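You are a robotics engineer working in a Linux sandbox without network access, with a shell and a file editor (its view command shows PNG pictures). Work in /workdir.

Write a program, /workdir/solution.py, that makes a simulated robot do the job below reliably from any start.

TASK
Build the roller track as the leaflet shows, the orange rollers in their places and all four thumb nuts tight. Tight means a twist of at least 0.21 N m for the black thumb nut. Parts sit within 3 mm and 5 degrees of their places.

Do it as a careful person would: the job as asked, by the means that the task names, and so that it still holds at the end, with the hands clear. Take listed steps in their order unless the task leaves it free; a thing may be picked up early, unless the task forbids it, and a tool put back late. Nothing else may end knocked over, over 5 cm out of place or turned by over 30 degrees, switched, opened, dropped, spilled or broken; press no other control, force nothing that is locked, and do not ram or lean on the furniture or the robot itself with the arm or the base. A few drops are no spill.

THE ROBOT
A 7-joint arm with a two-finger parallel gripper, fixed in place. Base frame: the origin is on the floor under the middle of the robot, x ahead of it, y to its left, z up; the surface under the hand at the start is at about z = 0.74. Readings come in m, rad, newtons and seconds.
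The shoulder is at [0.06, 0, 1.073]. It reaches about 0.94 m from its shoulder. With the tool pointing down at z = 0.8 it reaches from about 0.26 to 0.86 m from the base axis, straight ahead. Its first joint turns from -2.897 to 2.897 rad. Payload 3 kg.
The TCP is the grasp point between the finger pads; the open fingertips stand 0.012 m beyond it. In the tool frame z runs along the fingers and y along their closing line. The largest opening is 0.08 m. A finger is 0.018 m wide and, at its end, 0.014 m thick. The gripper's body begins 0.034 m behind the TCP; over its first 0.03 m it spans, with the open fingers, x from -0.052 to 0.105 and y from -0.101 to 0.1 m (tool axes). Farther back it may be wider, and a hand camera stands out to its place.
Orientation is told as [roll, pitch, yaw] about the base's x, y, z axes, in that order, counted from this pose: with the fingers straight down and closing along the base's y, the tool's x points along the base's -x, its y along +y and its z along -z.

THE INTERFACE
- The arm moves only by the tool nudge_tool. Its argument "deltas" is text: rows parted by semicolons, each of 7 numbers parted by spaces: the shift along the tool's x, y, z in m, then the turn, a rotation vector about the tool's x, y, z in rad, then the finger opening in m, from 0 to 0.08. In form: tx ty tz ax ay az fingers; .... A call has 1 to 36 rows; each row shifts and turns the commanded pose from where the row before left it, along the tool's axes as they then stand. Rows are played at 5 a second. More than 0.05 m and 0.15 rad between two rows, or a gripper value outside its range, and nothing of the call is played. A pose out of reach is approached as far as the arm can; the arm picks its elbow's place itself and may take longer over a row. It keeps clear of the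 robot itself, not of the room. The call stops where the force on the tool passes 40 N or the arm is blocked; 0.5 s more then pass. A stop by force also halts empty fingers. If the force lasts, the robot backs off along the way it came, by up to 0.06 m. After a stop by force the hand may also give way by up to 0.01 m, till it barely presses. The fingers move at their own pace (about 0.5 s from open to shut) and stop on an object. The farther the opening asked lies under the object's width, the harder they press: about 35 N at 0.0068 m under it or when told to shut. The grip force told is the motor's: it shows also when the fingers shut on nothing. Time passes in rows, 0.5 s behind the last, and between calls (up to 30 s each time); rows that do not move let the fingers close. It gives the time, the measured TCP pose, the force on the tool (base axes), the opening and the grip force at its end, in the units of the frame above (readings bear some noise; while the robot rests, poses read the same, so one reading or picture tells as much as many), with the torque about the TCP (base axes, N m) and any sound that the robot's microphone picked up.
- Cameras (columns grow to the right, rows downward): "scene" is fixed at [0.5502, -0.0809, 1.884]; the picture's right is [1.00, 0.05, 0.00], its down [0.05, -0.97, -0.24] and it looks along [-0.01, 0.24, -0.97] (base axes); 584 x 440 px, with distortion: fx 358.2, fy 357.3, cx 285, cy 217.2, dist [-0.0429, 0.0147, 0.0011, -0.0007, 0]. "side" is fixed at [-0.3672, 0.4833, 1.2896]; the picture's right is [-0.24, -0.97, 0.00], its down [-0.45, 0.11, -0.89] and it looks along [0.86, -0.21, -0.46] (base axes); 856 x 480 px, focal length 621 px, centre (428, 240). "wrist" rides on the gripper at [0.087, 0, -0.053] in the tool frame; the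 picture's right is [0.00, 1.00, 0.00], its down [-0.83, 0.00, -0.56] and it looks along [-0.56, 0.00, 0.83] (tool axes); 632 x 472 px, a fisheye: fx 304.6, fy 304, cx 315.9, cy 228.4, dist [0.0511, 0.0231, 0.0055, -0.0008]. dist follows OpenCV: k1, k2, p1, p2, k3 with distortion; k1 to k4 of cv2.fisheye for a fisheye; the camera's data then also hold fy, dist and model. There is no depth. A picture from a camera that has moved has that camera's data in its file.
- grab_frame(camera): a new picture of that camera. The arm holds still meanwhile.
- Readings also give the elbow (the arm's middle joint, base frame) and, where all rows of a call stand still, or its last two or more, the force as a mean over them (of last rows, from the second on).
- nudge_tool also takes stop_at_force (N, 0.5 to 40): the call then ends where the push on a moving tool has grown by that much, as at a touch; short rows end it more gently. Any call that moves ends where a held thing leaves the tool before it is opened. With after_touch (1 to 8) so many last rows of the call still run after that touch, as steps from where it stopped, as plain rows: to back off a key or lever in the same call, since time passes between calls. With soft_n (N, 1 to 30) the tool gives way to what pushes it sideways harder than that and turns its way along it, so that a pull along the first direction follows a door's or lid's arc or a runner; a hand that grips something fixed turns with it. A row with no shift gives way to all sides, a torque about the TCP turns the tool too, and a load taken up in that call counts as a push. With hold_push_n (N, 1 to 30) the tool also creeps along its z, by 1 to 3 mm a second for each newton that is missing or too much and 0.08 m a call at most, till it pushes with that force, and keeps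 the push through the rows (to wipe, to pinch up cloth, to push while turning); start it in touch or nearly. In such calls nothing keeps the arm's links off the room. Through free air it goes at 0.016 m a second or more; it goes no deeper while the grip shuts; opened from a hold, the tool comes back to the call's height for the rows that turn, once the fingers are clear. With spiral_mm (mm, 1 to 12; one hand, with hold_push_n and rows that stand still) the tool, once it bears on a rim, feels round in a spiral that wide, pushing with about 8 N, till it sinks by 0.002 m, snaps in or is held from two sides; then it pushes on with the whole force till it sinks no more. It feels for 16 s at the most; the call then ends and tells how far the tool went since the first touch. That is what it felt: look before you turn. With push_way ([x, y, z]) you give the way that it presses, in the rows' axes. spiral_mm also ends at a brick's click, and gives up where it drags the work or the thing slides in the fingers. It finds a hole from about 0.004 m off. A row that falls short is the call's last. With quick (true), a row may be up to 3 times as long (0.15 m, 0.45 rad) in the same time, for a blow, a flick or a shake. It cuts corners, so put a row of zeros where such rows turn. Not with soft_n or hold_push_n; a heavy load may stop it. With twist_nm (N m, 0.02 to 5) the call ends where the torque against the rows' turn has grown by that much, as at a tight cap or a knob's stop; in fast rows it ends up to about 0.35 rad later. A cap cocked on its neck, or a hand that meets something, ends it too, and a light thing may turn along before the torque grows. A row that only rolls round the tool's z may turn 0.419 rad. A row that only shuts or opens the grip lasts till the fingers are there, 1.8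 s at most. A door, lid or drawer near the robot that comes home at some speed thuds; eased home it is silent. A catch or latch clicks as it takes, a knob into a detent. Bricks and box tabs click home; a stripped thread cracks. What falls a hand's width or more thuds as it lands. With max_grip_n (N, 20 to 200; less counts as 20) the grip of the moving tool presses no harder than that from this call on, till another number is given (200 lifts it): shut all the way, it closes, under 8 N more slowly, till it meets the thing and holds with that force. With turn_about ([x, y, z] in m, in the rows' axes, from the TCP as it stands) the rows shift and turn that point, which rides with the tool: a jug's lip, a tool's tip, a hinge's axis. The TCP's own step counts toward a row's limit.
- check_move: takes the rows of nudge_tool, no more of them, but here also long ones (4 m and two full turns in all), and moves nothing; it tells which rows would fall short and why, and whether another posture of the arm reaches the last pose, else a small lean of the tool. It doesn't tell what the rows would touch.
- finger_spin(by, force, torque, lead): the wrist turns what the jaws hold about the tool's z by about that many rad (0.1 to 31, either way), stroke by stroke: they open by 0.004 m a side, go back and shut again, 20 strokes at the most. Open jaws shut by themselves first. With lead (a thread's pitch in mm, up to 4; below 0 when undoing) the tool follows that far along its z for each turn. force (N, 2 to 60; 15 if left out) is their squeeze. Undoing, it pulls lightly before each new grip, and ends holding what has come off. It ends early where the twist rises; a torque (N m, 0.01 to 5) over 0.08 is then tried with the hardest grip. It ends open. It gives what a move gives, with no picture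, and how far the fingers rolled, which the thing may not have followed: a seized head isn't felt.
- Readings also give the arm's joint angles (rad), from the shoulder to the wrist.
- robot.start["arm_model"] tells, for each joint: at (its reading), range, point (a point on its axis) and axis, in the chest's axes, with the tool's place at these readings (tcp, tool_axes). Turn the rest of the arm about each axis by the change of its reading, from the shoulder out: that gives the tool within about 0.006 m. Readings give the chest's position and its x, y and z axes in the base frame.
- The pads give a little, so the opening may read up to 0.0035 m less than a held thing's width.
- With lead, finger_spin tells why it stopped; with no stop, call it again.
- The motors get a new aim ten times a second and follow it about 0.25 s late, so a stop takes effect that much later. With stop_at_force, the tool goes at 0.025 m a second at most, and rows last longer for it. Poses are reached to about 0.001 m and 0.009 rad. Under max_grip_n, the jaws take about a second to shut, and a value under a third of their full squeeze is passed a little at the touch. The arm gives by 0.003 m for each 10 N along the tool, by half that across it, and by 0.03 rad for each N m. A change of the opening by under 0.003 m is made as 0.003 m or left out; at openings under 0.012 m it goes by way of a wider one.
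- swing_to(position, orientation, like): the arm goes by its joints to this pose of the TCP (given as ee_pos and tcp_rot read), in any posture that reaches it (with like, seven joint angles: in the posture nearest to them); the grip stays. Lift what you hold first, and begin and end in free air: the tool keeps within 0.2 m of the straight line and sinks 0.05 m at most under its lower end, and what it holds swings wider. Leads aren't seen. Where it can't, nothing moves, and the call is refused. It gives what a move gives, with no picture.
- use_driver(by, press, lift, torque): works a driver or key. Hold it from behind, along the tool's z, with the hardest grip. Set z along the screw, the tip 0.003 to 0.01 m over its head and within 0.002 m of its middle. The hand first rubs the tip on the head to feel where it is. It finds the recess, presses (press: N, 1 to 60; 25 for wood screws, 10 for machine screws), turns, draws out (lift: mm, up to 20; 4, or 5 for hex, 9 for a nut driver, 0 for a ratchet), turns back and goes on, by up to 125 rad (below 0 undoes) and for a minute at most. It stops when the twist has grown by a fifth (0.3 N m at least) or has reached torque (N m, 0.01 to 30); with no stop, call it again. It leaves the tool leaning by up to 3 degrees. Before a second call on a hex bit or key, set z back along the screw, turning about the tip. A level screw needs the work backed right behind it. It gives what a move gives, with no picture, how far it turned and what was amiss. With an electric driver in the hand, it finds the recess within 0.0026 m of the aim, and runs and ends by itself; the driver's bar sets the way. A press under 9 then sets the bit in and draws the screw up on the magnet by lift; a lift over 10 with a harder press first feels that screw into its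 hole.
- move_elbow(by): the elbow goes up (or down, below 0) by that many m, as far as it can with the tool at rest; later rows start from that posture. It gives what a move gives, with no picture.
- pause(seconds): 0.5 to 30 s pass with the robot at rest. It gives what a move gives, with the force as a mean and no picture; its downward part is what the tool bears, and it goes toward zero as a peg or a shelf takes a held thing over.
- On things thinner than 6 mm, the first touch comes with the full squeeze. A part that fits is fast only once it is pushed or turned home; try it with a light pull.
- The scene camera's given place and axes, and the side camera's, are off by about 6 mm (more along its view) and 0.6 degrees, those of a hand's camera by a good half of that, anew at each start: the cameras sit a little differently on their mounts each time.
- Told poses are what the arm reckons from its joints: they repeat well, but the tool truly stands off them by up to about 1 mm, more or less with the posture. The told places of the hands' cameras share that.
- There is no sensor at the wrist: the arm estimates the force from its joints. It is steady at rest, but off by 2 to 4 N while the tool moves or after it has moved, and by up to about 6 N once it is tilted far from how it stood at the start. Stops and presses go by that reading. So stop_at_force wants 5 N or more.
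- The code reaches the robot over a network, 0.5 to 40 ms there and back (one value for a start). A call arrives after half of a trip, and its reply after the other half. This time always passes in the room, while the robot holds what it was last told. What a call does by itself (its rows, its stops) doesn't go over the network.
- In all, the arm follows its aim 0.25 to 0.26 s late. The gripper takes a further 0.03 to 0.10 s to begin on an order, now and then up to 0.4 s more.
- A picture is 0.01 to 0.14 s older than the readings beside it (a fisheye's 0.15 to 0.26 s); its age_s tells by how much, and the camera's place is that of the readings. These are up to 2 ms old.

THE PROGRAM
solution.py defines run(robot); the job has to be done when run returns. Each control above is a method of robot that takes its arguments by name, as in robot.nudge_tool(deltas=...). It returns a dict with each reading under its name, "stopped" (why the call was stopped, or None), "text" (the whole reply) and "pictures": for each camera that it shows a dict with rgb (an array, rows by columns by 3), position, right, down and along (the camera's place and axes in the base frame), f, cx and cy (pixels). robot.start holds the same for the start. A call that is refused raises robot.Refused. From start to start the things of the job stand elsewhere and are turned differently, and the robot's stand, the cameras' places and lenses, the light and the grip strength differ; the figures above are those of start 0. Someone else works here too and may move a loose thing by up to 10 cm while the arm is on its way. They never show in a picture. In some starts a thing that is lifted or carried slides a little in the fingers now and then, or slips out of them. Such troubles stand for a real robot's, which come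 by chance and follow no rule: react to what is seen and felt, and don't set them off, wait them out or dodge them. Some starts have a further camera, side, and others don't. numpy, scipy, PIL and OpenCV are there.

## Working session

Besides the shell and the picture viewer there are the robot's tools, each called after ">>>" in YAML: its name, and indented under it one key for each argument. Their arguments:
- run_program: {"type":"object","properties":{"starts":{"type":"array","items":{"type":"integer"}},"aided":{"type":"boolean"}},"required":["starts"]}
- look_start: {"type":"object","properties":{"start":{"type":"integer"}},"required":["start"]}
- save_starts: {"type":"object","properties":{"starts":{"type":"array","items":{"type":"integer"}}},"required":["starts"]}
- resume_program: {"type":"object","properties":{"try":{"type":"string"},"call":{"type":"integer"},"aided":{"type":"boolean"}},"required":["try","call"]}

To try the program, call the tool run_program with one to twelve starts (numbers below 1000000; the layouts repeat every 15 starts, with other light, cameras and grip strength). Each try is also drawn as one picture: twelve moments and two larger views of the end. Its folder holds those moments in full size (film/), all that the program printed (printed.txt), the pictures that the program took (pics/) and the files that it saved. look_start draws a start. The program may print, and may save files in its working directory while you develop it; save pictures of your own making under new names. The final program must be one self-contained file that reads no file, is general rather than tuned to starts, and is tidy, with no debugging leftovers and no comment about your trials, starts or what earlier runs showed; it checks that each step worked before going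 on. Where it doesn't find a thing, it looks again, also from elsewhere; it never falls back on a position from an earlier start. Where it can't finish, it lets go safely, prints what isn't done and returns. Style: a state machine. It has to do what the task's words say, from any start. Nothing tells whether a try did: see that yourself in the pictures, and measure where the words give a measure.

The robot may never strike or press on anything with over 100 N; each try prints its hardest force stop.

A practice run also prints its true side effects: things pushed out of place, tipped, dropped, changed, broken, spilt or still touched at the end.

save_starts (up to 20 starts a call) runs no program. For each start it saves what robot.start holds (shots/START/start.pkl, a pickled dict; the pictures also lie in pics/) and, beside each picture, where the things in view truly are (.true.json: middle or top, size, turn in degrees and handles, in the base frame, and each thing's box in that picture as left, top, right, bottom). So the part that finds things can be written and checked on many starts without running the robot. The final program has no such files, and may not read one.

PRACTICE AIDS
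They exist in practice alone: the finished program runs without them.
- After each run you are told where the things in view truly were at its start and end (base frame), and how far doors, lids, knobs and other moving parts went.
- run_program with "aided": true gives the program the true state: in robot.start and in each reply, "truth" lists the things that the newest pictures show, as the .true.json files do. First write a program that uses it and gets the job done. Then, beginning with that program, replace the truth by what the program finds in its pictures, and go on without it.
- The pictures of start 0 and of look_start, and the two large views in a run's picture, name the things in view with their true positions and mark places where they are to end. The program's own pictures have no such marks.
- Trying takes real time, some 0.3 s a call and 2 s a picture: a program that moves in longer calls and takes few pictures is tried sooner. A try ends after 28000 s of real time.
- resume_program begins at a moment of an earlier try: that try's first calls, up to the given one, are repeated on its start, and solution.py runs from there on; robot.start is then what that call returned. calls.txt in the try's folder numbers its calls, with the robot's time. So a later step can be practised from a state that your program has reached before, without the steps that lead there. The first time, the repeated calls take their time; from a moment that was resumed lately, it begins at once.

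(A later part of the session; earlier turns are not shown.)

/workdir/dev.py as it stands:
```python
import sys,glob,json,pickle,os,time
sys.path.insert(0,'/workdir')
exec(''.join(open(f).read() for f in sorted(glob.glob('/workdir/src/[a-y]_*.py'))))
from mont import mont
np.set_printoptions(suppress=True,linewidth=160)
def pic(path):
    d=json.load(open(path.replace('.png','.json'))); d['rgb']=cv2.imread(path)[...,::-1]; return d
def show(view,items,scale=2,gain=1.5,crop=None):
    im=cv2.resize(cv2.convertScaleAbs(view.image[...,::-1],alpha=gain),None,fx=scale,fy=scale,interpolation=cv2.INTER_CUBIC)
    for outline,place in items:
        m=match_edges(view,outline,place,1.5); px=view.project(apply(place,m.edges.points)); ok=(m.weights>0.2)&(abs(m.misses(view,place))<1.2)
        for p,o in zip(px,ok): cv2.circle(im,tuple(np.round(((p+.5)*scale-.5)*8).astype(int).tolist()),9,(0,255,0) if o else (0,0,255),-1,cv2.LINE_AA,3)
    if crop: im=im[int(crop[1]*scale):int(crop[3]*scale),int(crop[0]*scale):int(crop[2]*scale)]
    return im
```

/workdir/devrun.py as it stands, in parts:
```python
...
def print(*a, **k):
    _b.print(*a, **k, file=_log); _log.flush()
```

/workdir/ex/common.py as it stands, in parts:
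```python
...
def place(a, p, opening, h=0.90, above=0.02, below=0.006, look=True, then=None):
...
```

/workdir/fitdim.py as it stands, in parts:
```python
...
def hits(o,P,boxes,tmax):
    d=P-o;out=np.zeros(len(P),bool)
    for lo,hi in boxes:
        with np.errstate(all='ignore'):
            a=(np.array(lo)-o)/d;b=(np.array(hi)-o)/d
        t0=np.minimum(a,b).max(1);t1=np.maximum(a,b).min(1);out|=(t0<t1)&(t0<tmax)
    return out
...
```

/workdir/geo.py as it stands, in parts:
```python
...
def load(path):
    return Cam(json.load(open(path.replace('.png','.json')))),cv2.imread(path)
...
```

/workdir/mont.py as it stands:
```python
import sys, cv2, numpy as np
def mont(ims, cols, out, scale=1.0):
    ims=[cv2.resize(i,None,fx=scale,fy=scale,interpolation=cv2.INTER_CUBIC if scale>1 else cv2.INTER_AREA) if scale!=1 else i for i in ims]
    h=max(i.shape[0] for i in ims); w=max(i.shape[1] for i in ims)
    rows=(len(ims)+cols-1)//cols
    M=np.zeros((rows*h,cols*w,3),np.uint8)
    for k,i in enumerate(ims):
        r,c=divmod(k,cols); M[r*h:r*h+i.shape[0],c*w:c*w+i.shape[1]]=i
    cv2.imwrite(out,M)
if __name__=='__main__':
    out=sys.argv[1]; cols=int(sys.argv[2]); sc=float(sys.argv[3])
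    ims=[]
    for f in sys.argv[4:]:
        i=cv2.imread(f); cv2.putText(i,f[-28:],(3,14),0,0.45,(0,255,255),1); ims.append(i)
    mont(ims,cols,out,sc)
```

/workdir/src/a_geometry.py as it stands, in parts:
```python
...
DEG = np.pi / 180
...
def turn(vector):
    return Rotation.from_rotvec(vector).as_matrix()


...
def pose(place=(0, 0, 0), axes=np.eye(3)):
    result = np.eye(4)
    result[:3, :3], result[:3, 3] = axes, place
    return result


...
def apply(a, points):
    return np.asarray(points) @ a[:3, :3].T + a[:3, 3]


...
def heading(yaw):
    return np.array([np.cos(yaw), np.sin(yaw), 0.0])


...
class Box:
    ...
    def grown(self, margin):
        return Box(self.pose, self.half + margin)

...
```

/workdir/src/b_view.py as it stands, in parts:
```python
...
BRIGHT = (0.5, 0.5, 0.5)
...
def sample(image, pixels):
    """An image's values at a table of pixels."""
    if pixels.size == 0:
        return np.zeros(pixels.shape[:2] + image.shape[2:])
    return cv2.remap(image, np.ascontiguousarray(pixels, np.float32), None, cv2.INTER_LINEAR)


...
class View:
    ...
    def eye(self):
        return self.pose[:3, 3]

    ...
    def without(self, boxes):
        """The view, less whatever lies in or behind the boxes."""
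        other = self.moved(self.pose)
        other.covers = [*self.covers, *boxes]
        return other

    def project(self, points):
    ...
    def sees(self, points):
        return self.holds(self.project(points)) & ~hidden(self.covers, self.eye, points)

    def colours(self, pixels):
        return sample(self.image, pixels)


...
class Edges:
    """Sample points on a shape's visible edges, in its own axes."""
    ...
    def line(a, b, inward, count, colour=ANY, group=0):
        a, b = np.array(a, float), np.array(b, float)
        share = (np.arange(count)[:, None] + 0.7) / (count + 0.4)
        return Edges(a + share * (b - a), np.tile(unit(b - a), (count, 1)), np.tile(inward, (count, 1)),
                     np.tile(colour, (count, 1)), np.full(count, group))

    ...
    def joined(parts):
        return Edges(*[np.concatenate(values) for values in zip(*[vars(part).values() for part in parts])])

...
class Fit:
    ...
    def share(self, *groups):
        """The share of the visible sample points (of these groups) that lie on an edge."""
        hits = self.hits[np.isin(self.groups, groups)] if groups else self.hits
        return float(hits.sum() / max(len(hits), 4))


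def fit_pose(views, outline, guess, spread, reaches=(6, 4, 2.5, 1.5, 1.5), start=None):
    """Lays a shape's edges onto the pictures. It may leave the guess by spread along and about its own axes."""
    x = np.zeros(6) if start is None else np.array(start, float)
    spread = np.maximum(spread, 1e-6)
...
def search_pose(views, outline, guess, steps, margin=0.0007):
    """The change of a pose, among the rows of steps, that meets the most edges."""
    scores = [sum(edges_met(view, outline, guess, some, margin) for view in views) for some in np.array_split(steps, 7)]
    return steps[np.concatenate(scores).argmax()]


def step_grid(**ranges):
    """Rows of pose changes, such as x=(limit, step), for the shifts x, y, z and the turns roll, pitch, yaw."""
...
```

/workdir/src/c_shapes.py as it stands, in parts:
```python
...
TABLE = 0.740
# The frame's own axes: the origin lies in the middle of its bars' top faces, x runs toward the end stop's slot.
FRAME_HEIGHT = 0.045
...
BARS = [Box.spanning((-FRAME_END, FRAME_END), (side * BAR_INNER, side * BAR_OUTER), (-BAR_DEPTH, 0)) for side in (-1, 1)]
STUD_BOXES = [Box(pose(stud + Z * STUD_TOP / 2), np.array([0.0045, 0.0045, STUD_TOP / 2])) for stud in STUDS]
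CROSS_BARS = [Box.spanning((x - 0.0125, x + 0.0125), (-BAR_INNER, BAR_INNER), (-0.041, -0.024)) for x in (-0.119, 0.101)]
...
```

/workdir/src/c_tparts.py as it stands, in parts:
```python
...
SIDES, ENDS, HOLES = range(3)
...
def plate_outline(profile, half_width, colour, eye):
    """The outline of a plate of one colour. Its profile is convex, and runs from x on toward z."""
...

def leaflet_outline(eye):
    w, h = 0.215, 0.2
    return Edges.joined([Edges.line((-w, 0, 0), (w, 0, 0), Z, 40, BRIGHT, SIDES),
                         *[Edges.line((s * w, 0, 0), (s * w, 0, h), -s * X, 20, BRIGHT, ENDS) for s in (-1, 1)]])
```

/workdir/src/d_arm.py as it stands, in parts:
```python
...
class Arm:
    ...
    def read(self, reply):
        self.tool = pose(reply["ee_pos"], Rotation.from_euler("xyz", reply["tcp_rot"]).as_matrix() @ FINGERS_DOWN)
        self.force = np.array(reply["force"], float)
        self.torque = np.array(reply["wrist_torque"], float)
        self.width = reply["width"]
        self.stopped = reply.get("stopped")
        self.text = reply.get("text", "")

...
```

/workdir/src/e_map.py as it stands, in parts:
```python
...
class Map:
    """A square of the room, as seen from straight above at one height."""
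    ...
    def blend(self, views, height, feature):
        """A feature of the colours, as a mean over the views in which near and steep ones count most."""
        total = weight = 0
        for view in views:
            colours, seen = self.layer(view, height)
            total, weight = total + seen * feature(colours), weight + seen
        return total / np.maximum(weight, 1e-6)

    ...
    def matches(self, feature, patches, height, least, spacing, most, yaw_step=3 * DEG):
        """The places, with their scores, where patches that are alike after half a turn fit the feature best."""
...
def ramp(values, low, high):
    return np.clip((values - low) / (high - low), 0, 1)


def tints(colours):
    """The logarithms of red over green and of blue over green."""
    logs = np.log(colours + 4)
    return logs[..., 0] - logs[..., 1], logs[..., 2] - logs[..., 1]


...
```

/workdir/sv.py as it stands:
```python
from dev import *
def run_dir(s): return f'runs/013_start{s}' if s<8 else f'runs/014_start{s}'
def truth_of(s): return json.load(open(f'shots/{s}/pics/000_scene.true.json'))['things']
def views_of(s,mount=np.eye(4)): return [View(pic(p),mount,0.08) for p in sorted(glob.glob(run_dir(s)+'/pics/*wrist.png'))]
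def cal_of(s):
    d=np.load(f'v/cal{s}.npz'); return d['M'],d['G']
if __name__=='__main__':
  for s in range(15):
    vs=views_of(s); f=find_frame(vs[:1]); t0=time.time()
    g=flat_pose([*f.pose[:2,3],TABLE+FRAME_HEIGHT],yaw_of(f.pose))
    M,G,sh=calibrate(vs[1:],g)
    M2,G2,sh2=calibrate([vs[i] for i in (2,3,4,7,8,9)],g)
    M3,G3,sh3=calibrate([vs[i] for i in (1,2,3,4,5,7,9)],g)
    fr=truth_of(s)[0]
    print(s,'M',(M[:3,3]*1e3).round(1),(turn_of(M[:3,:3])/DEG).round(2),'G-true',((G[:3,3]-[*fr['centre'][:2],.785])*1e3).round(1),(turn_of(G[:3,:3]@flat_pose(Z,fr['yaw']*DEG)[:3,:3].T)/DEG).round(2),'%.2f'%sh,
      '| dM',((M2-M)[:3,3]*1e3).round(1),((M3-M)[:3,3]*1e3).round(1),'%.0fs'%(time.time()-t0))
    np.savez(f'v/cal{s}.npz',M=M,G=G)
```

View /workdir/v/a.png

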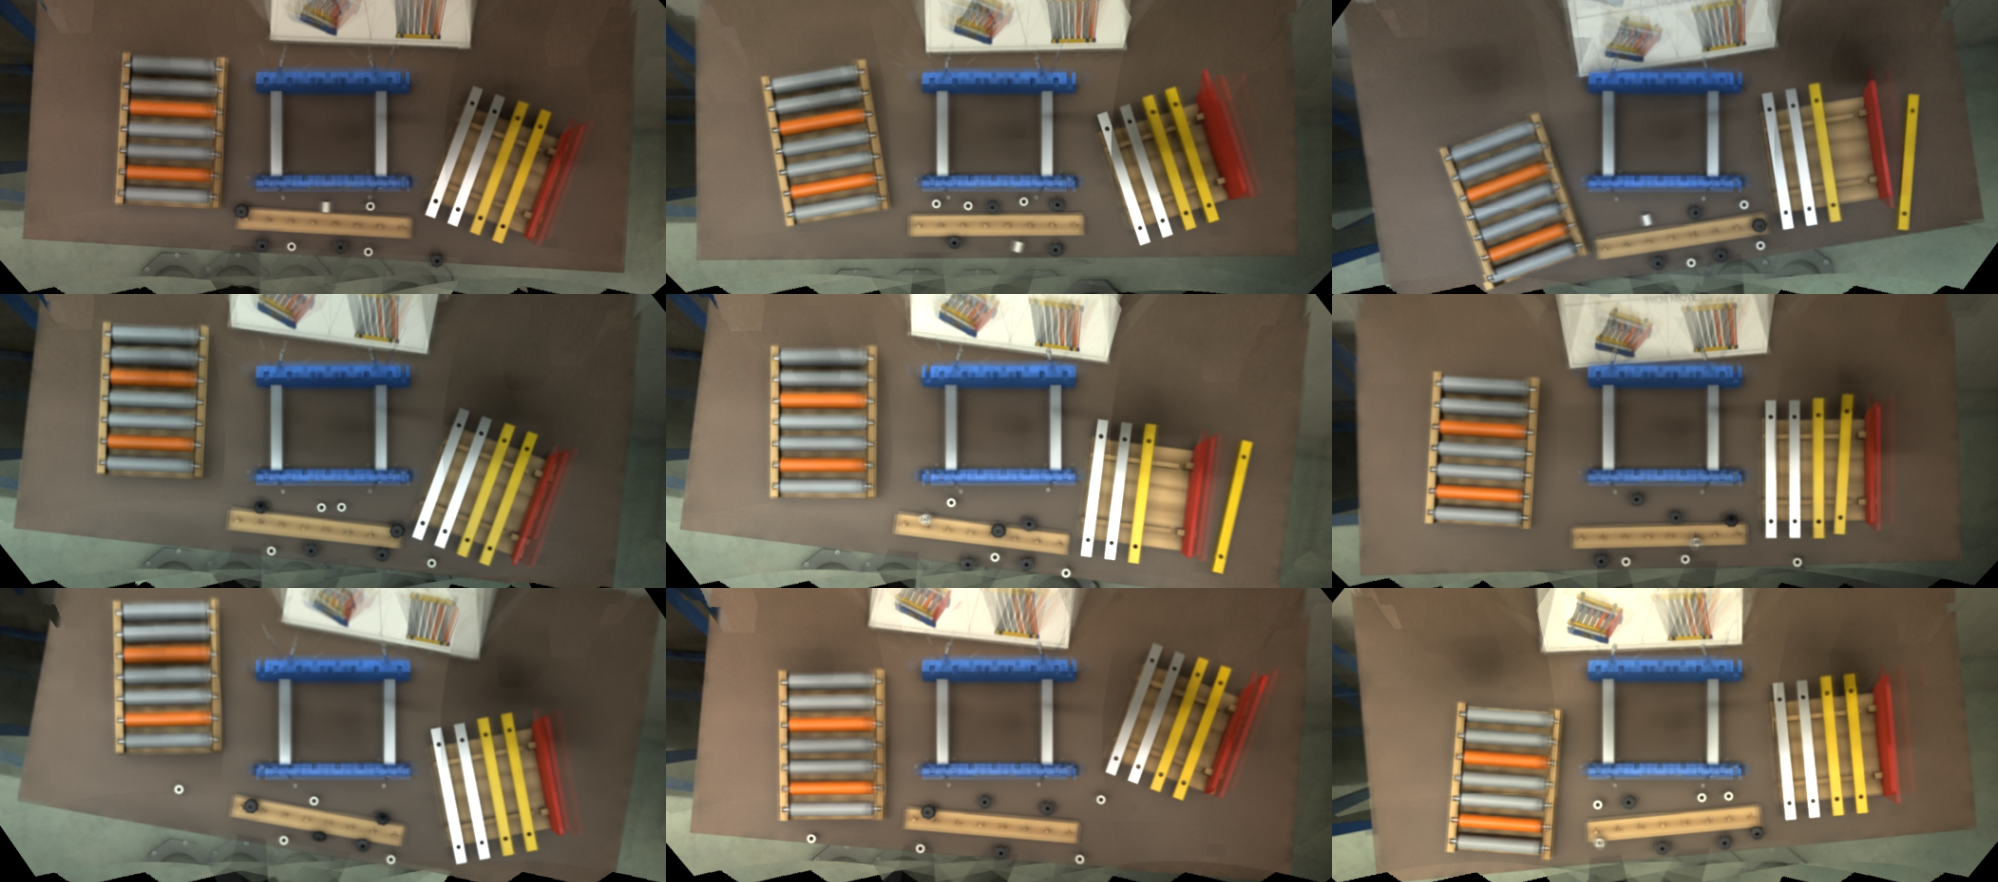

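```bash
cd /workdir && ls runs/ runs/009_start0/pics | head -80 | tr '\n' ' '; python - <<'E'
from dev import *
fs=['007_start0/pics/003','009_start0/pics/098','009_start0/pics/113','009_start0/pics/157']
ims=[cv2.convertScaleAbs(cv2.imread(f'runs/{f}_wrist.png'),alpha=1.5) for f in fs]
ims+= [cv2.convertScaleAbs(cv2.imread(sorted(glob.glob('runs/013_start0/pics/*wrist.png'))[k]),alpha=1.5) for k in (4,5)]
mont(ims,3,'v/a.png',1)
E
```

```text
runs/: 002_start1 003_start0 005_start0 006_start0 007_start0 008_start0 009_start0 010_start0 011_start0 012_start0 013_start0 013_start1 013_start2 013_start3 013_start4 013_start5 013_start6 013_start7 014_start10 014_start11 014_start12 014_start13 014_start14 014_start8 014_start9  runs/009_start0/pics: 088_wrist.json 088_wrist.png 096_wrist.json 096_wrist.png 098_wrist.json 098_wrist.png 105_wrist.json 105_wrist.png 111_wrist.json 111_wrist.png 113_wrist.json 113_wrist.png 121_wrist.json 121_wrist.png 126_wrist.json 126_wrist.png 130_wrist.json 130_wrist.png 137_wrist.json 137_wrist.png 142_wrist.json 142_wrist.png 144_wrist.json 144_wrist.png 151_wrist.json 151_wrist.png 155_wrist.json 155_wrist.png 157_wrist.json 157_wrist.png 164_wrist.json 164_wrist.png 169_wrist.json 169_wrist.png 171_wrist.json 171_wrist.png 180_wrist.json 180_wrist.png 184_wrist.json 184_wrist.png 186_wrist.json 186_wrist.png 189_wrist.json 189_wrist.png 191_wrist.json 191_wrist.png 193_wrist.json 193_wrist.png 195_wrist.json 195_wrist.png 198_wrist.json 198_wrist.png 
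```

View /workdir/v/a.png

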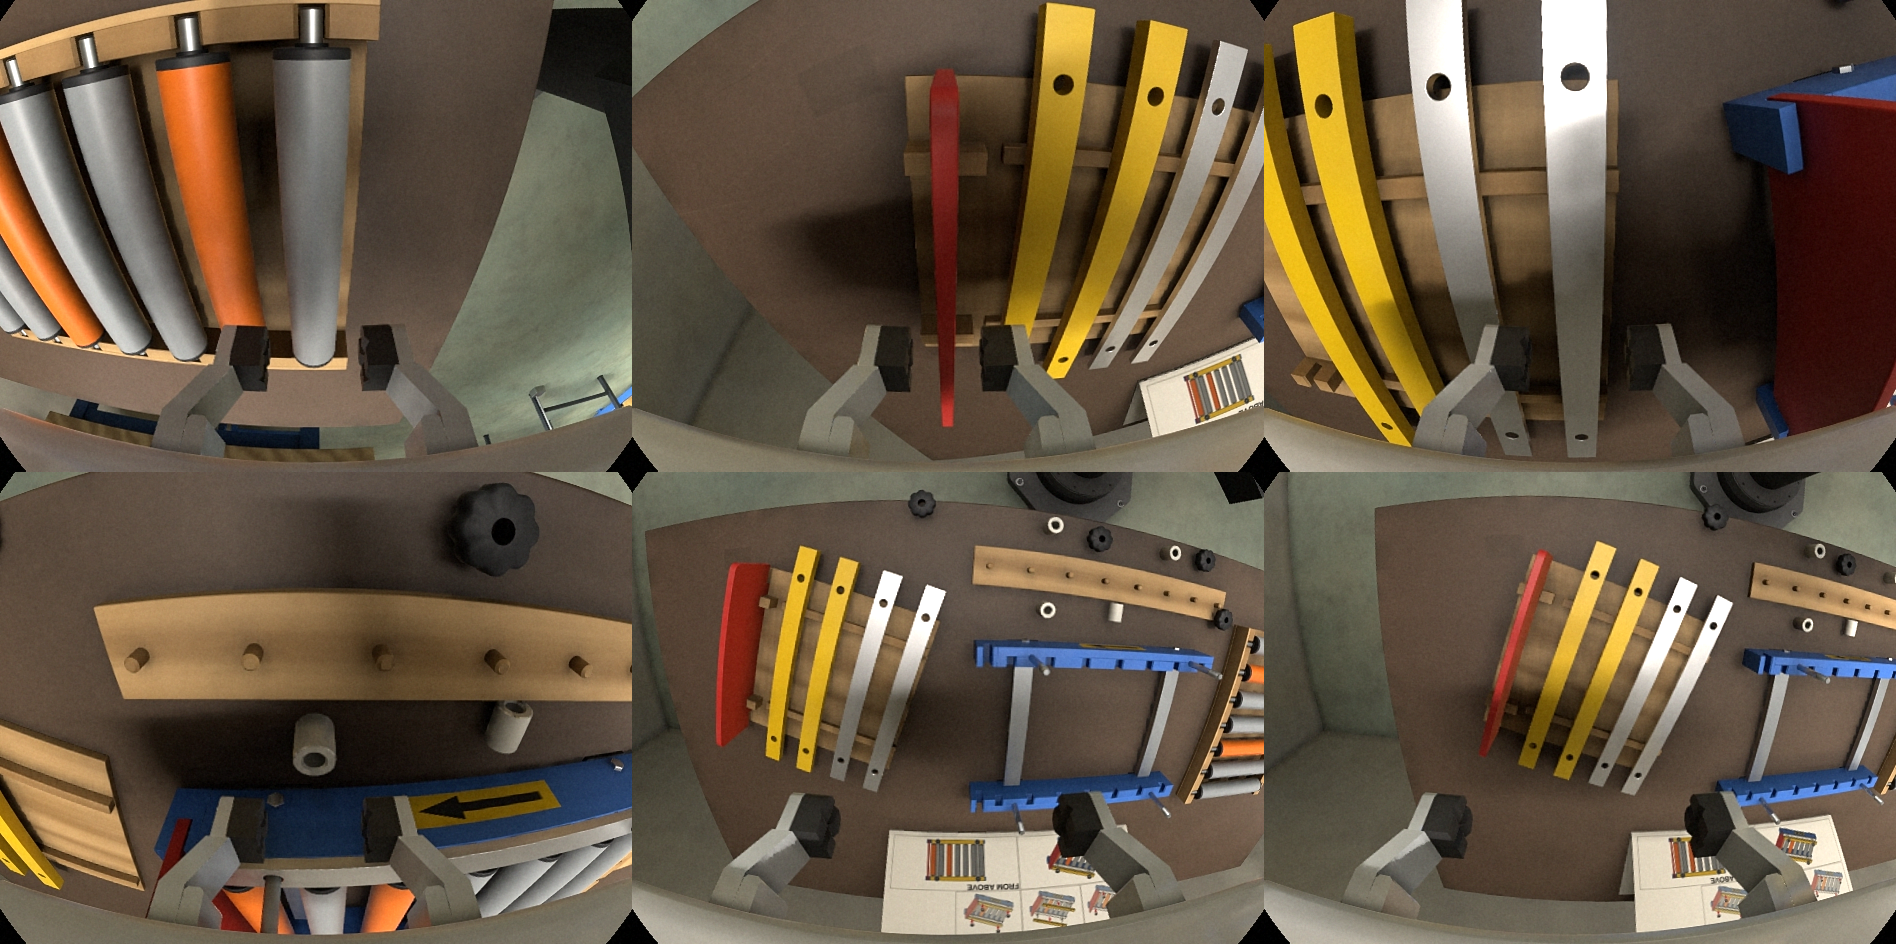

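```bash
cd /workdir && cat > t14.py <<'E'
from sv import *
# colour statistics of wood, spacers, floor against the table
for s in (0,3,5,8,9,11,13):
    M,G=cal_of(s); vs=views_of(s,M)
    ch=Map(G[:3,3],0.7,0.003)
    t0=time.time()
    rgb=np.dstack([ch.blend(vs,.748,lambda c:c[...,k]) for k in (0,1,2)])
    def at(P): return sample(rgb,(np.array(P)[None,:,:2]-ch.corner)/ch.cell)[0]
    tab=np.median(at(apply(G,[[x,y,0] for x in (-.07,-.03,0.01,.05) for y in (-.05,0,.05)])),0)
    r,b=tints(rgb); r0,b0=tints(tab); r-=r0; b-=b0; l=rgb[...,1]/tab[1]
    d=np.linalg.norm(ch.grid-G[:2,3],axis=-1)
    wood=(l>1.6)&(b<-.12)&(b>-.6)&(r<.2)&(r>-.1)&(d<.3)
    print(s,tab.round(),'wood',[np.percentile(v[wood],[10,50,90]).round(2) for v in (r,b,l)],'%.1fs'%(time.time()-t0))
    for t in truth_of(s):
        if 'spacer' in t['name']:
            c=np.array(t['centre']); v=vs[3]
            P=np.array([c+[.007*np.cos(a),.007*np.sin(a),.011] for a in np.arange(8)*np.pi/4]); col=np.median(v.colours(v.project(P)[None])[0],0); a,e=tints(col)
            print('    spacer',c[2],t['tilt'],round(a-r0,2),round(e-b0,2),round(col[1]/tab[1],2))
E
python t14.py; python - <<'E'
import json
for s in range(15):
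    print(s,[ (t['name'][:9],t['centre'][2],t['tilt']) for t in json.load(open(f'/workdir/shots/{s}/pics/000_scene.true.json'))['things'] if 'spacer' in t['name'] or 'nut' in t['name']])
E
```

```text
0 [49. 40. 32.] wood [array([0.02, 0.04, 0.06]), array([-0.2 , -0.18, -0.14]), array([1.78, 2.27, 2.56])] 2.8s
    spacer 0.751 0 -0.14 0.11 3.51
    spacer 0.749 90 -0.14 0.1 3.49
    spacer 0.751 0 -0.15 0.11 3.8
3 [54. 46. 38.] wood [array([0.02, 0.05, 0.07]), array([-0.21, -0.18, -0.14]), array([1.68, 2.06, 2.36])] 2.4s
    spacer 0.759 0 -0.12 0.08 4.08
    spacer 0.751 0 -0.14 0.1 3.56
    spacer 0.759 0 -0.13 0.09 4.12
5 [43. 34. 27.] wood [array([0.  , 0.03, 0.05]), array([-0.24, -0.2 , -0.15]), array([1.65, 1.94, 2.35])] 2.4s
    spacer 0.751 0 -0.16 0.12 3.92
    spacer 0.751 0 -0.17 0.1 3.34
    spacer 0.751 0 -0.16 0.11 3.7
8 [54. 47. 37.] wood [array([0.02, 0.04, 0.06]), array([-0.2 , -0.18, -0.14]), array([1.7 , 2.04, 2.36])] 2.4s
    spacer 0.751 0 -0.13 0.11 4.12
    spacer 0.759 0 -0.13 0.1 3.83
    spacer 0.759 0 -0.13 0.09 3.45
9 [62. 54. 45.] wood [array([0.02, 0.04, 0.06]), array([-0.21, -0.18, -0.14]), array([1.77, 2.21, 2.57])] 2.4s
    spacer 0.759 0 -0.12 0.08 3.89
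    spacer 0.751 0 -0.13 0.09 3.47
    spacer 0.751 0 -0.13 0.1 3.75
11 [54. 46. 37.] wood [array([0.02, 0.04, 0.06]), array([-0.21, -0.19, -0.15]), array([1.72, 2.1 , 2.42])] 2.4s
    spacer 0.759 0 -0.13 0.09 3.35
    spacer 0.751 0 -0.14 0.1 3.22
    spacer 0.751 0 -0.14 0.09 3.2
13 [66. 55. 45.] wood [array([0.03, 0.05, 0.08]), array([-0.22, -0.2 , -0.17]), array([1.74, 2.11, 2.34])] 2.4s
    spacer 0.751 0 -0.12 0.1 3.63
    spacer 0.751 0 -0.12 0.1 2.95
    spacer 0.751 0 -0.13 0.09 3.21
0 [('white spa', 0.751, 0), ('white spa', 0.749, 90), ('white spa', 0.751, 0)]
1 [('white spa', 0.751, 0), ('white spa', 0.751, 0), ('white spa', 0.749, 90)]
2 [('white spa', 0.751, 0), ('white spa', 0.749, 90), ('white spa', 0.751, 0)]
3 [('white spa', 0.759, 0), ('white spa', 0.751, 0), ('white spa', 0.759, 0)]
4 [('white spa', 0.751, 0), ('white spa', 0.751, 0), ('white spa', 0.751, 0)]
5 [('white spa', 0.751, 0), ('white spa', 0.751, 0), ('white spa', 0.751, 0)]
6 [('white spa', 0.751, 0), ('white spa', 0.751, 0), ('white spa', 0.751, 0)]
7 [('white spa', 0.751, 0), ('white spa', 0.751, 0), ('white spa', 0.751, 0)]
8 [('white spa', 0.751, 0), ('white spa', 0.759, 0), ('white spa', 0.759, 0)]
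9 [('white spa', 0.759, 0), ('white spa', 0.751, 0), ('white spa', 0.751, 0)]
10 [('white spa', 0.751, 0), ('white spa', 0.749, 90), ('white spa', 0.751, 0)]
11 [('white spa', 0.759, 0), ('white spa', 0.751, 0), ('white spa', 0.751, 0)]
12 [('white spa', 0.751, 0), ('white spa', 0.751, 0), ('white spa', 0.751, 0)]
13 [('white spa', 0.751, 0), ('white spa', 0.751, 0), ('white spa', 0.751, 0)]
14 [('white spa', 0.751, 0), ('white spa', 0.759, 0), ('white spa', 0.751, 0)]
```

```bash
cd /workdir && python - <<'E'
import re
s=open('src/c_tparts.py').read()
s=s[:s.index('def leaflet_outline')]+'''def leaflet_outline(eye):
    """The leaflet's origin lies in the middle of its bottom edge."""
    return Edges.joined([Edges.line((-0.21, 0, 0), (0.21, 0, 0), Z, 40, BRIGHT, SIDES),
                         *[Edges.line((s * 0.21, 0, 0), (s * 0.21, 0, 0.2), -s * X, 20, BRIGHT, ENDS) for s in (-1, 1)]])


def board_outline(eye):
    return plate_outline([(-0.155, 0.0039), (0.155, 0.0039), (0.155, 0.004), (-0.155, 0.004)], 0.02, BRIGHT, eye)
'''
open('src/c_tparts.py','w').write(s)
E
cat > src/f_kinds.py <<'E'

# ------------------------------------------------------------------ kinds of things, and finding them

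# Shades: the ranges of red tint, blue tint and brightness, each against the table top.
GREY_SHADE = (-0.25, -0.10), (0.04, 0.28), (1.4, 9.0)
WHITE_SHADE = (-0.25, -0.09), (0.02, 0.28), (2.0, 9.0)
BLACK_SHADE = (-0.30, -0.10), (0.08, 0.35), (0.2, 0.85)
ORANGE_SHADE = (0.28, 0.62), (-0.90, -0.20), (1.0, 4.0)
YELLOW_SHADE = (-0.06, 0.15), (-2.50, -0.50), (1.2, 6.0)
RED_SHADE = (0.62, 1.50), (-0.60, 0.10), (0.2, 1.5)
WOOD_SHADE = (-0.01, 0.10), (-0.27, -0.12), (1.5, 3.2)
PAPER_SHADE = (-0.25, -0.08), (-0.25, 0.20), (2.0, 9.0)


def likeness(shade, table):
    """A function that tells, from 0 to 1, how well colours fit a shade."""
    def feature(colours):
        values = *np.subtract(np.stack(tints(colours), -1), tints(table)).T, (colours[..., 1] / table[1]).T
        softs = 0.05, 0.07, 0.25 * shade[2][0]
        return np.prod([ramp(value, low - soft, low) * ramp(-value, -high - soft, -high)
                        for value, (low, high), soft in zip(values, shade, softs)], 0).T.astype(np.float32)
    return feature


def bar_patches(length, width):
    """A bar, with other colours along its sides and past its ends."""
    return [(0, 0, length, width, 1), *[(0, s * (width / 2 + 0.008), length, 0.006, -0.25) for s in (-1, 1)],
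            *[(s * (length / 2 + 0.012), 0, 0.018, width, -0.1) for s in (-1, 1)]]


def spot_patches(size):
    return [(0, 0, size, size, 1.25), (0, 0, 2.4 * size, 2.4 * size, -1.0)]


@dataclass(eq=False)
class Kind:
    name: str
    outline: object
    half: tuple          # half its extent
    shade: tuple
    patches: list
    height: float        # of its middle, where it usually lies
    postures: tuple = (np.eye(3),)

    @property
    def small(self):
        return self.half[0] < 0.02


LYING = [turn(Z * yaw) @ turn(Y * np.pi / 2) for yaw in np.arange(0, 180, 22.5) * DEG]
LOBES = [turn(Z * yaw) for yaw in np.arange(0, 45, 15) * DEG]
LEANING = [turn(heading(yaw) * 35 * DEG) @ turn(Z * spin) for yaw in np.arange(0, 360, 30) * DEG for spin in (0, np.pi / 8)]

GREY_ROLLER = Kind("grey roller", roller_outline, (0.103, 0.014, 0.014), GREY_SHADE, bar_patches(0.17, 0.024), 0.766)
ORANGE_ROLLER = Kind("orange roller", roller_outline, (0.103, 0.014, 0.014), ORANGE_SHADE, bar_patches(0.17, 0.024), 0.766)
END_STOP = Kind("end stop", stop_outline, (0.114, 0.004, 0.0375), RED_SHADE, bar_patches(0.22, 0.008), 0.7835)
KEEPER = Kind("keeper", keeper_outline, (0.145, 0.011, 0.003), GREY_SHADE, bar_patches(0.29, 0.02), 0.757)
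RAIL = Kind("rail", rail_outline, (0.145, 0.011, 0.006), YELLOW_SHADE, bar_patches(0.29, 0.02), 0.760)
SPACER = Kind("spacer", spacer_outline, (0.009, 0.009, 0.011), WHITE_SHADE, spot_patches(0.017), 0.754, (np.eye(3), *LYING))
NUT = Kind("thumb nut", nut_outline, (0.014, 0.014, 0.009), BLACK_SHADE, spot_patches(0.024), 0.752, (*LOBES, *LEANING))
BOARD = Kind("peg board", board_outline, (0.155, 0.02, 0.004), WOOD_SHADE, bar_patches(0.31, 0.038), 0.744)


def nearest_views(views, place, count):
    seeing = [view for view in views if view.sees(place[None])[0]]
    return sorted(seeing, key=lambda view: np.linalg.norm(view.eye - place))[:count]


def fit_kind(views, kind, rough):
    """The best fit of a thing near a place where its shade shows."""
    views = nearest_views(views, rough[:3, 3], 5)
    if len(views) < 2:
        return None
    if kind.small:
        steps = step_grid(x=(0.004, 0.002), y=(0.004, 0.002), z=(0.004, 0.004))
        spread = [0.006, 0.006, 0.006, 0.15, 0.15, 0.3]
    else:
        steps = step_grid(x=(0.009, 0.003), y=(0.009, 0.003), z=(0.015, 0.005), yaw=(1.5 * DEG, 1.5 * DEG))
        spread = [0.01, 0.01, 0.015, 0.01, 0.05, 0.05]
    fits = []
    for posture in kind.postures:
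        guess = pose(rough[:3, 3], rough[:3, :3] @ posture)
        start = search_pose(views[:3], kind.outline, guess, steps)
        fits.append(fit_pose(views, kind.outline, guess, spread, (3, 2, 1.5, 1.5), start))
    return max(fits, key=Fit.quality)


def find_kind(views, chart, table, kind, count, lift=0.0):
    """Up to count things of a kind, as fits."""
    height = kind.height + lift
    feature = chart.blend(views, height + 0.6 * kind.half[2], likeness(kind.shade, table))
    spots = chart.matches(feature, kind.patches, height, 0.2, 0.015, count + 3, np.pi if kind.small else 3 * DEG)
    return [(score, fit_kind(views, kind, rough), rough) for score, rough in spots]
E
python - <<'E'
s=open('/workdir/src/b_view.py').read()
s=s.replace('''        return float(hits.sum() / max(len(hits), 4))
''','''        return float(hits.sum() / max(len(hits), 4))

    def quality(self):
        """The mean of the shares of all groups."""
        return float(np.mean([self.share(group) for group in np.unique(self.groups)] or 0))
''')
open('/workdir/src/b_view.py','w').write(s)
E
cat > t15.py <<'E'
from sv import *
names={'grey roller':'grey track','orange roller':'orange','end stop':'red end','keeper':'axle keeper','rail':'yellow','spacer':'white spacer','thumb nut':'nut','peg board':'zz'}
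for s in map(int,sys.argv[1:]):
    M,G=cal_of(s); vs=[v.without([b.grown(.002).at(G) for b in BARS+STUD_BOXES+CROSS_BARS]) for v in views_of(s,M)]
    ch=Map(G[:3,3],0.7,0.003)
    P=apply(G,[[x,y,-.045] for x in (-.07,-.03,0.01,.05) for y in (-.05,0,.05)])
    tab=np.median(np.concatenate([v.colours(v.project(P)[None])[0][v.sees(P)] for v in vs]),0)
    for kind,n in ((END_STOP,1),(RAIL,2),(ORANGE_ROLLER,2),(KEEPER,2),(GREY_ROLLER,5),(BOARD,1),(SPACER,4),(NUT,4)):
        t0=time.time(); r=find_kind(vs,ch,tab,kind,n); T=[np.array(t['centre']) for t in truth_of(s) if names[kind.name] in t['name']]
        print(s,kind.name,'%.1fs'%(time.time()-t0))
        for sc,f,g in r:
            if f is None: print('   %.2f none'%sc); continue
            e=min([f.pose[:3,3]-t for t in T],key=np.linalg.norm) if T else f.pose[:3,3]
            print('   %.2f q %.2f'%(sc,f.quality()),[round(f.share(k),2) for k in range(3)],(e*1e3).round(1),'moved',((f.pose-g)[:3,3]*1e3).round(),'tilt %.0f'%(np.arccos(min(1,f.pose[2,2]))/DEG))
        good=sorted([f for sc,f,g in r if f and f.quality()>.5],key=lambda f:-f.quality())[:n]
        if kind is not BOARD: vs=[v.without([Box(f.pose,np.array(kind.half)) for f in good]) for v in vs] if kind.small or kind in (KEEPER,GREY_ROLLER) else vs
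E
python t15.py 0
```

```text
0 end stop 5.4s
   0.72 q 0.89 [0.85, 0.94, 0.0] [ 1.7 -0.2  0.1] moved [-6. -2.  1.] tilt 1
0 rail 3.5s
   0.91 q 0.92 [0.95, 0.97, 0.86] [ 0.2 -0.7  1.2] moved [-1. -2.  1.] tilt 0
   0.89 q 0.88 [0.83, 0.94, 0.86] [-0.2 -0.9  1.4] moved [-2. -1.  1.] tilt 0
0 orange roller 4.4s
   0.77 q 0.89 [0.8, 0.98, 0.0] [ 0.3 -0.4 -0. ] moved [ 2.  1. -0.] tilt 0
   0.77 q 0.85 [0.74, 0.95, 0.0] [-0.4 -0.4  1.1] moved [ 1. -1.  1.] tilt 1
0 keeper 3.6s
   0.84 q 0.98 [0.98, 1.0, 0.96] [ 1.2  0.3 -0. ] moved [ 1.  0. -0.] tilt 0
   0.82 q 0.95 [0.92, 0.98, 0.97] [0.7 0.  0.1] moved [0. 1. 0.] tilt 0
   0.71 none
   0.66 q 0.50 [0.56, 0.49, 0.45] [-11.3 350.2 -13.8] moved [  9.   8. -14.] tilt 1
   0.65 none
0 grey roller 5.4s
   0.93 q 0.86 [0.73, 0.98, 0.0] [0.3 0.  0. ] moved [ 1. -1.  0.] tilt 0
   0.92 q 0.79 [0.7, 0.88, 0.0] [ 0.7  1.  -1.1] moved [ 1.  1. -1.] tilt 1
   0.86 q 0.89 [0.79, 1.0, 0.0] [-0.2 -0.3  0.7] moved [ 2. -1.  1.] tilt 0
   0.77 q 0.82 [0.7, 0.93, 0.0] [ 0.4 -0.   1. ] moved [2. 0. 1.] tilt 1
   0.66 q 0.93 [0.88, 0.97, 0.0] [ 0.5 -0.3  0.4] moved [0. 2. 0.] tilt 0
   0.65 none
   0.65 q 0.40 [0.19, 0.61, 0.0] [ 851.  -177.6   10.4] moved [ 8. -2. 10.] tilt 3
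   0.65 none
0 peg board 4.1s
   0.86 q 0.52 [0.54, 0.5, 0.0] [473.3 154.9 743.8] moved [ 4.  0. -0.] tilt 0
   0.83 q 0.40 [0.52, 0.28, 0.0] [435.2 192.9 743.8] moved [-1.  5. -0.] tilt 0
   0.27 q 0.22 [0.11, 0.34, 0.0] [609.1  68.  748.3] moved [-10.   9.   4.] tilt 2
   0.25 q 0.19 [0.26, 0.11, 0.0] [244.3 605.3 726.1] moved [ -6.   0. -18.] tilt 1
0 spacer 2.7s
   0.86 none
   0.79 q 0.81 [0.91, 0.92, 0.59] [0.6 0.7 0.6] moved [ 1. -0. -4.] tilt 87
   0.79 none
   0.78 none
   0.77 none
   0.72 none
   0.72 q 0.36 [0.08, 0.2, 0.81] [731.4 274.4  -0.3] moved [-1.  4. -3.] tilt 90
0 thumb nut 14.0s
   0.83 q 0.99 [0.97, 0.0, 1.0] [324.3 223.5 748.1] moved [-1. -0. -4.] tilt 1
   0.81 q 0.98 [0.95, 0.0, 1.0] [445.5 112.6 748.6] moved [-0. -0. -3.] tilt 3
   0.78 none
   0.71 none
   0.70 q 0.99 [0.97, 0.0, 1.0] [578.9 -44.  748.7] moved [ 1. -1. -3.] tilt 2
   0.69 q 0.37 [0.2, 0.0, 0.55] [247.5 105.5 752.1] moved [0. 2. 0.] tilt 40
   0.65 none
```

```bash
cd /workdir && cat > t16.py <<'E'
from sv import *
ims=[]
for s in (0,5,9):
    M,G=cal_of(s); vs=views_of(s,M)
    ch=Map(G[:3,3],0.7,0.003)
    P=apply(G,[[x,y,-.045] for x in (-.07,-.03,0.01,.05) for y in (-.05,0,.05)])
    tab=np.median(np.concatenate([v.colours(v.project(P)[None])[0][v.sees(P)] for v in vs]),0)
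    f=ch.blend(vs,.748,likeness(WOOD_SHADE,tab)); g=ch.matches(f,bar_patches(.36,.04),.744,.2,.05,1)[0][1]
    res=[]
    for L in np.arange(.17,.19,.002):
      for W in (.019,.02,.021,.022,.023):
        o=lambda eye: plate_outline([(-L, 0.0039), (L, 0.0039), (L, 0.004), (-L, 0.004)], W, BRIGHT, eye)
        r=fit_pose(vs[2:5]+vs[7:9],o,g,[.01,.01,.003,.005,.005,.05]); res.append((r.quality(),L,W,r.pose))
    q,L,W,B=max(res,key=lambda r:r[0]); print(q,L,W,B[2,3])
    for z in (.004,.014):
        u,v=np.meshgrid(np.arange(-.2,.2,.00025),np.arange(-.03,.03,.00025)); P=apply(B,np.dstack([u,v,u*0+z]))
        im=np.mean([w.colours(w.project(P)) for w in (vs[3],vs[8])],0)[...,::-1]; im=cv2.convertScaleAbs(im,alpha=1.6)
        for x in range(0,1600,40): cv2.line(im,(x,0),(x,14 if x%200==0 else 6),(0,255,255))
        ims.append(im)
mont(ims,1,'v/a.png')
E
python t16.py
```

```text
0.8905822691881728 0.18200000000000002 0.022 0.743714928135355
0.9477147325248592 0.18200000000000002 0.022 0.7437481081459988
0.9637246534390749 0.18200000000000002 0.022 0.7435699958802447
```

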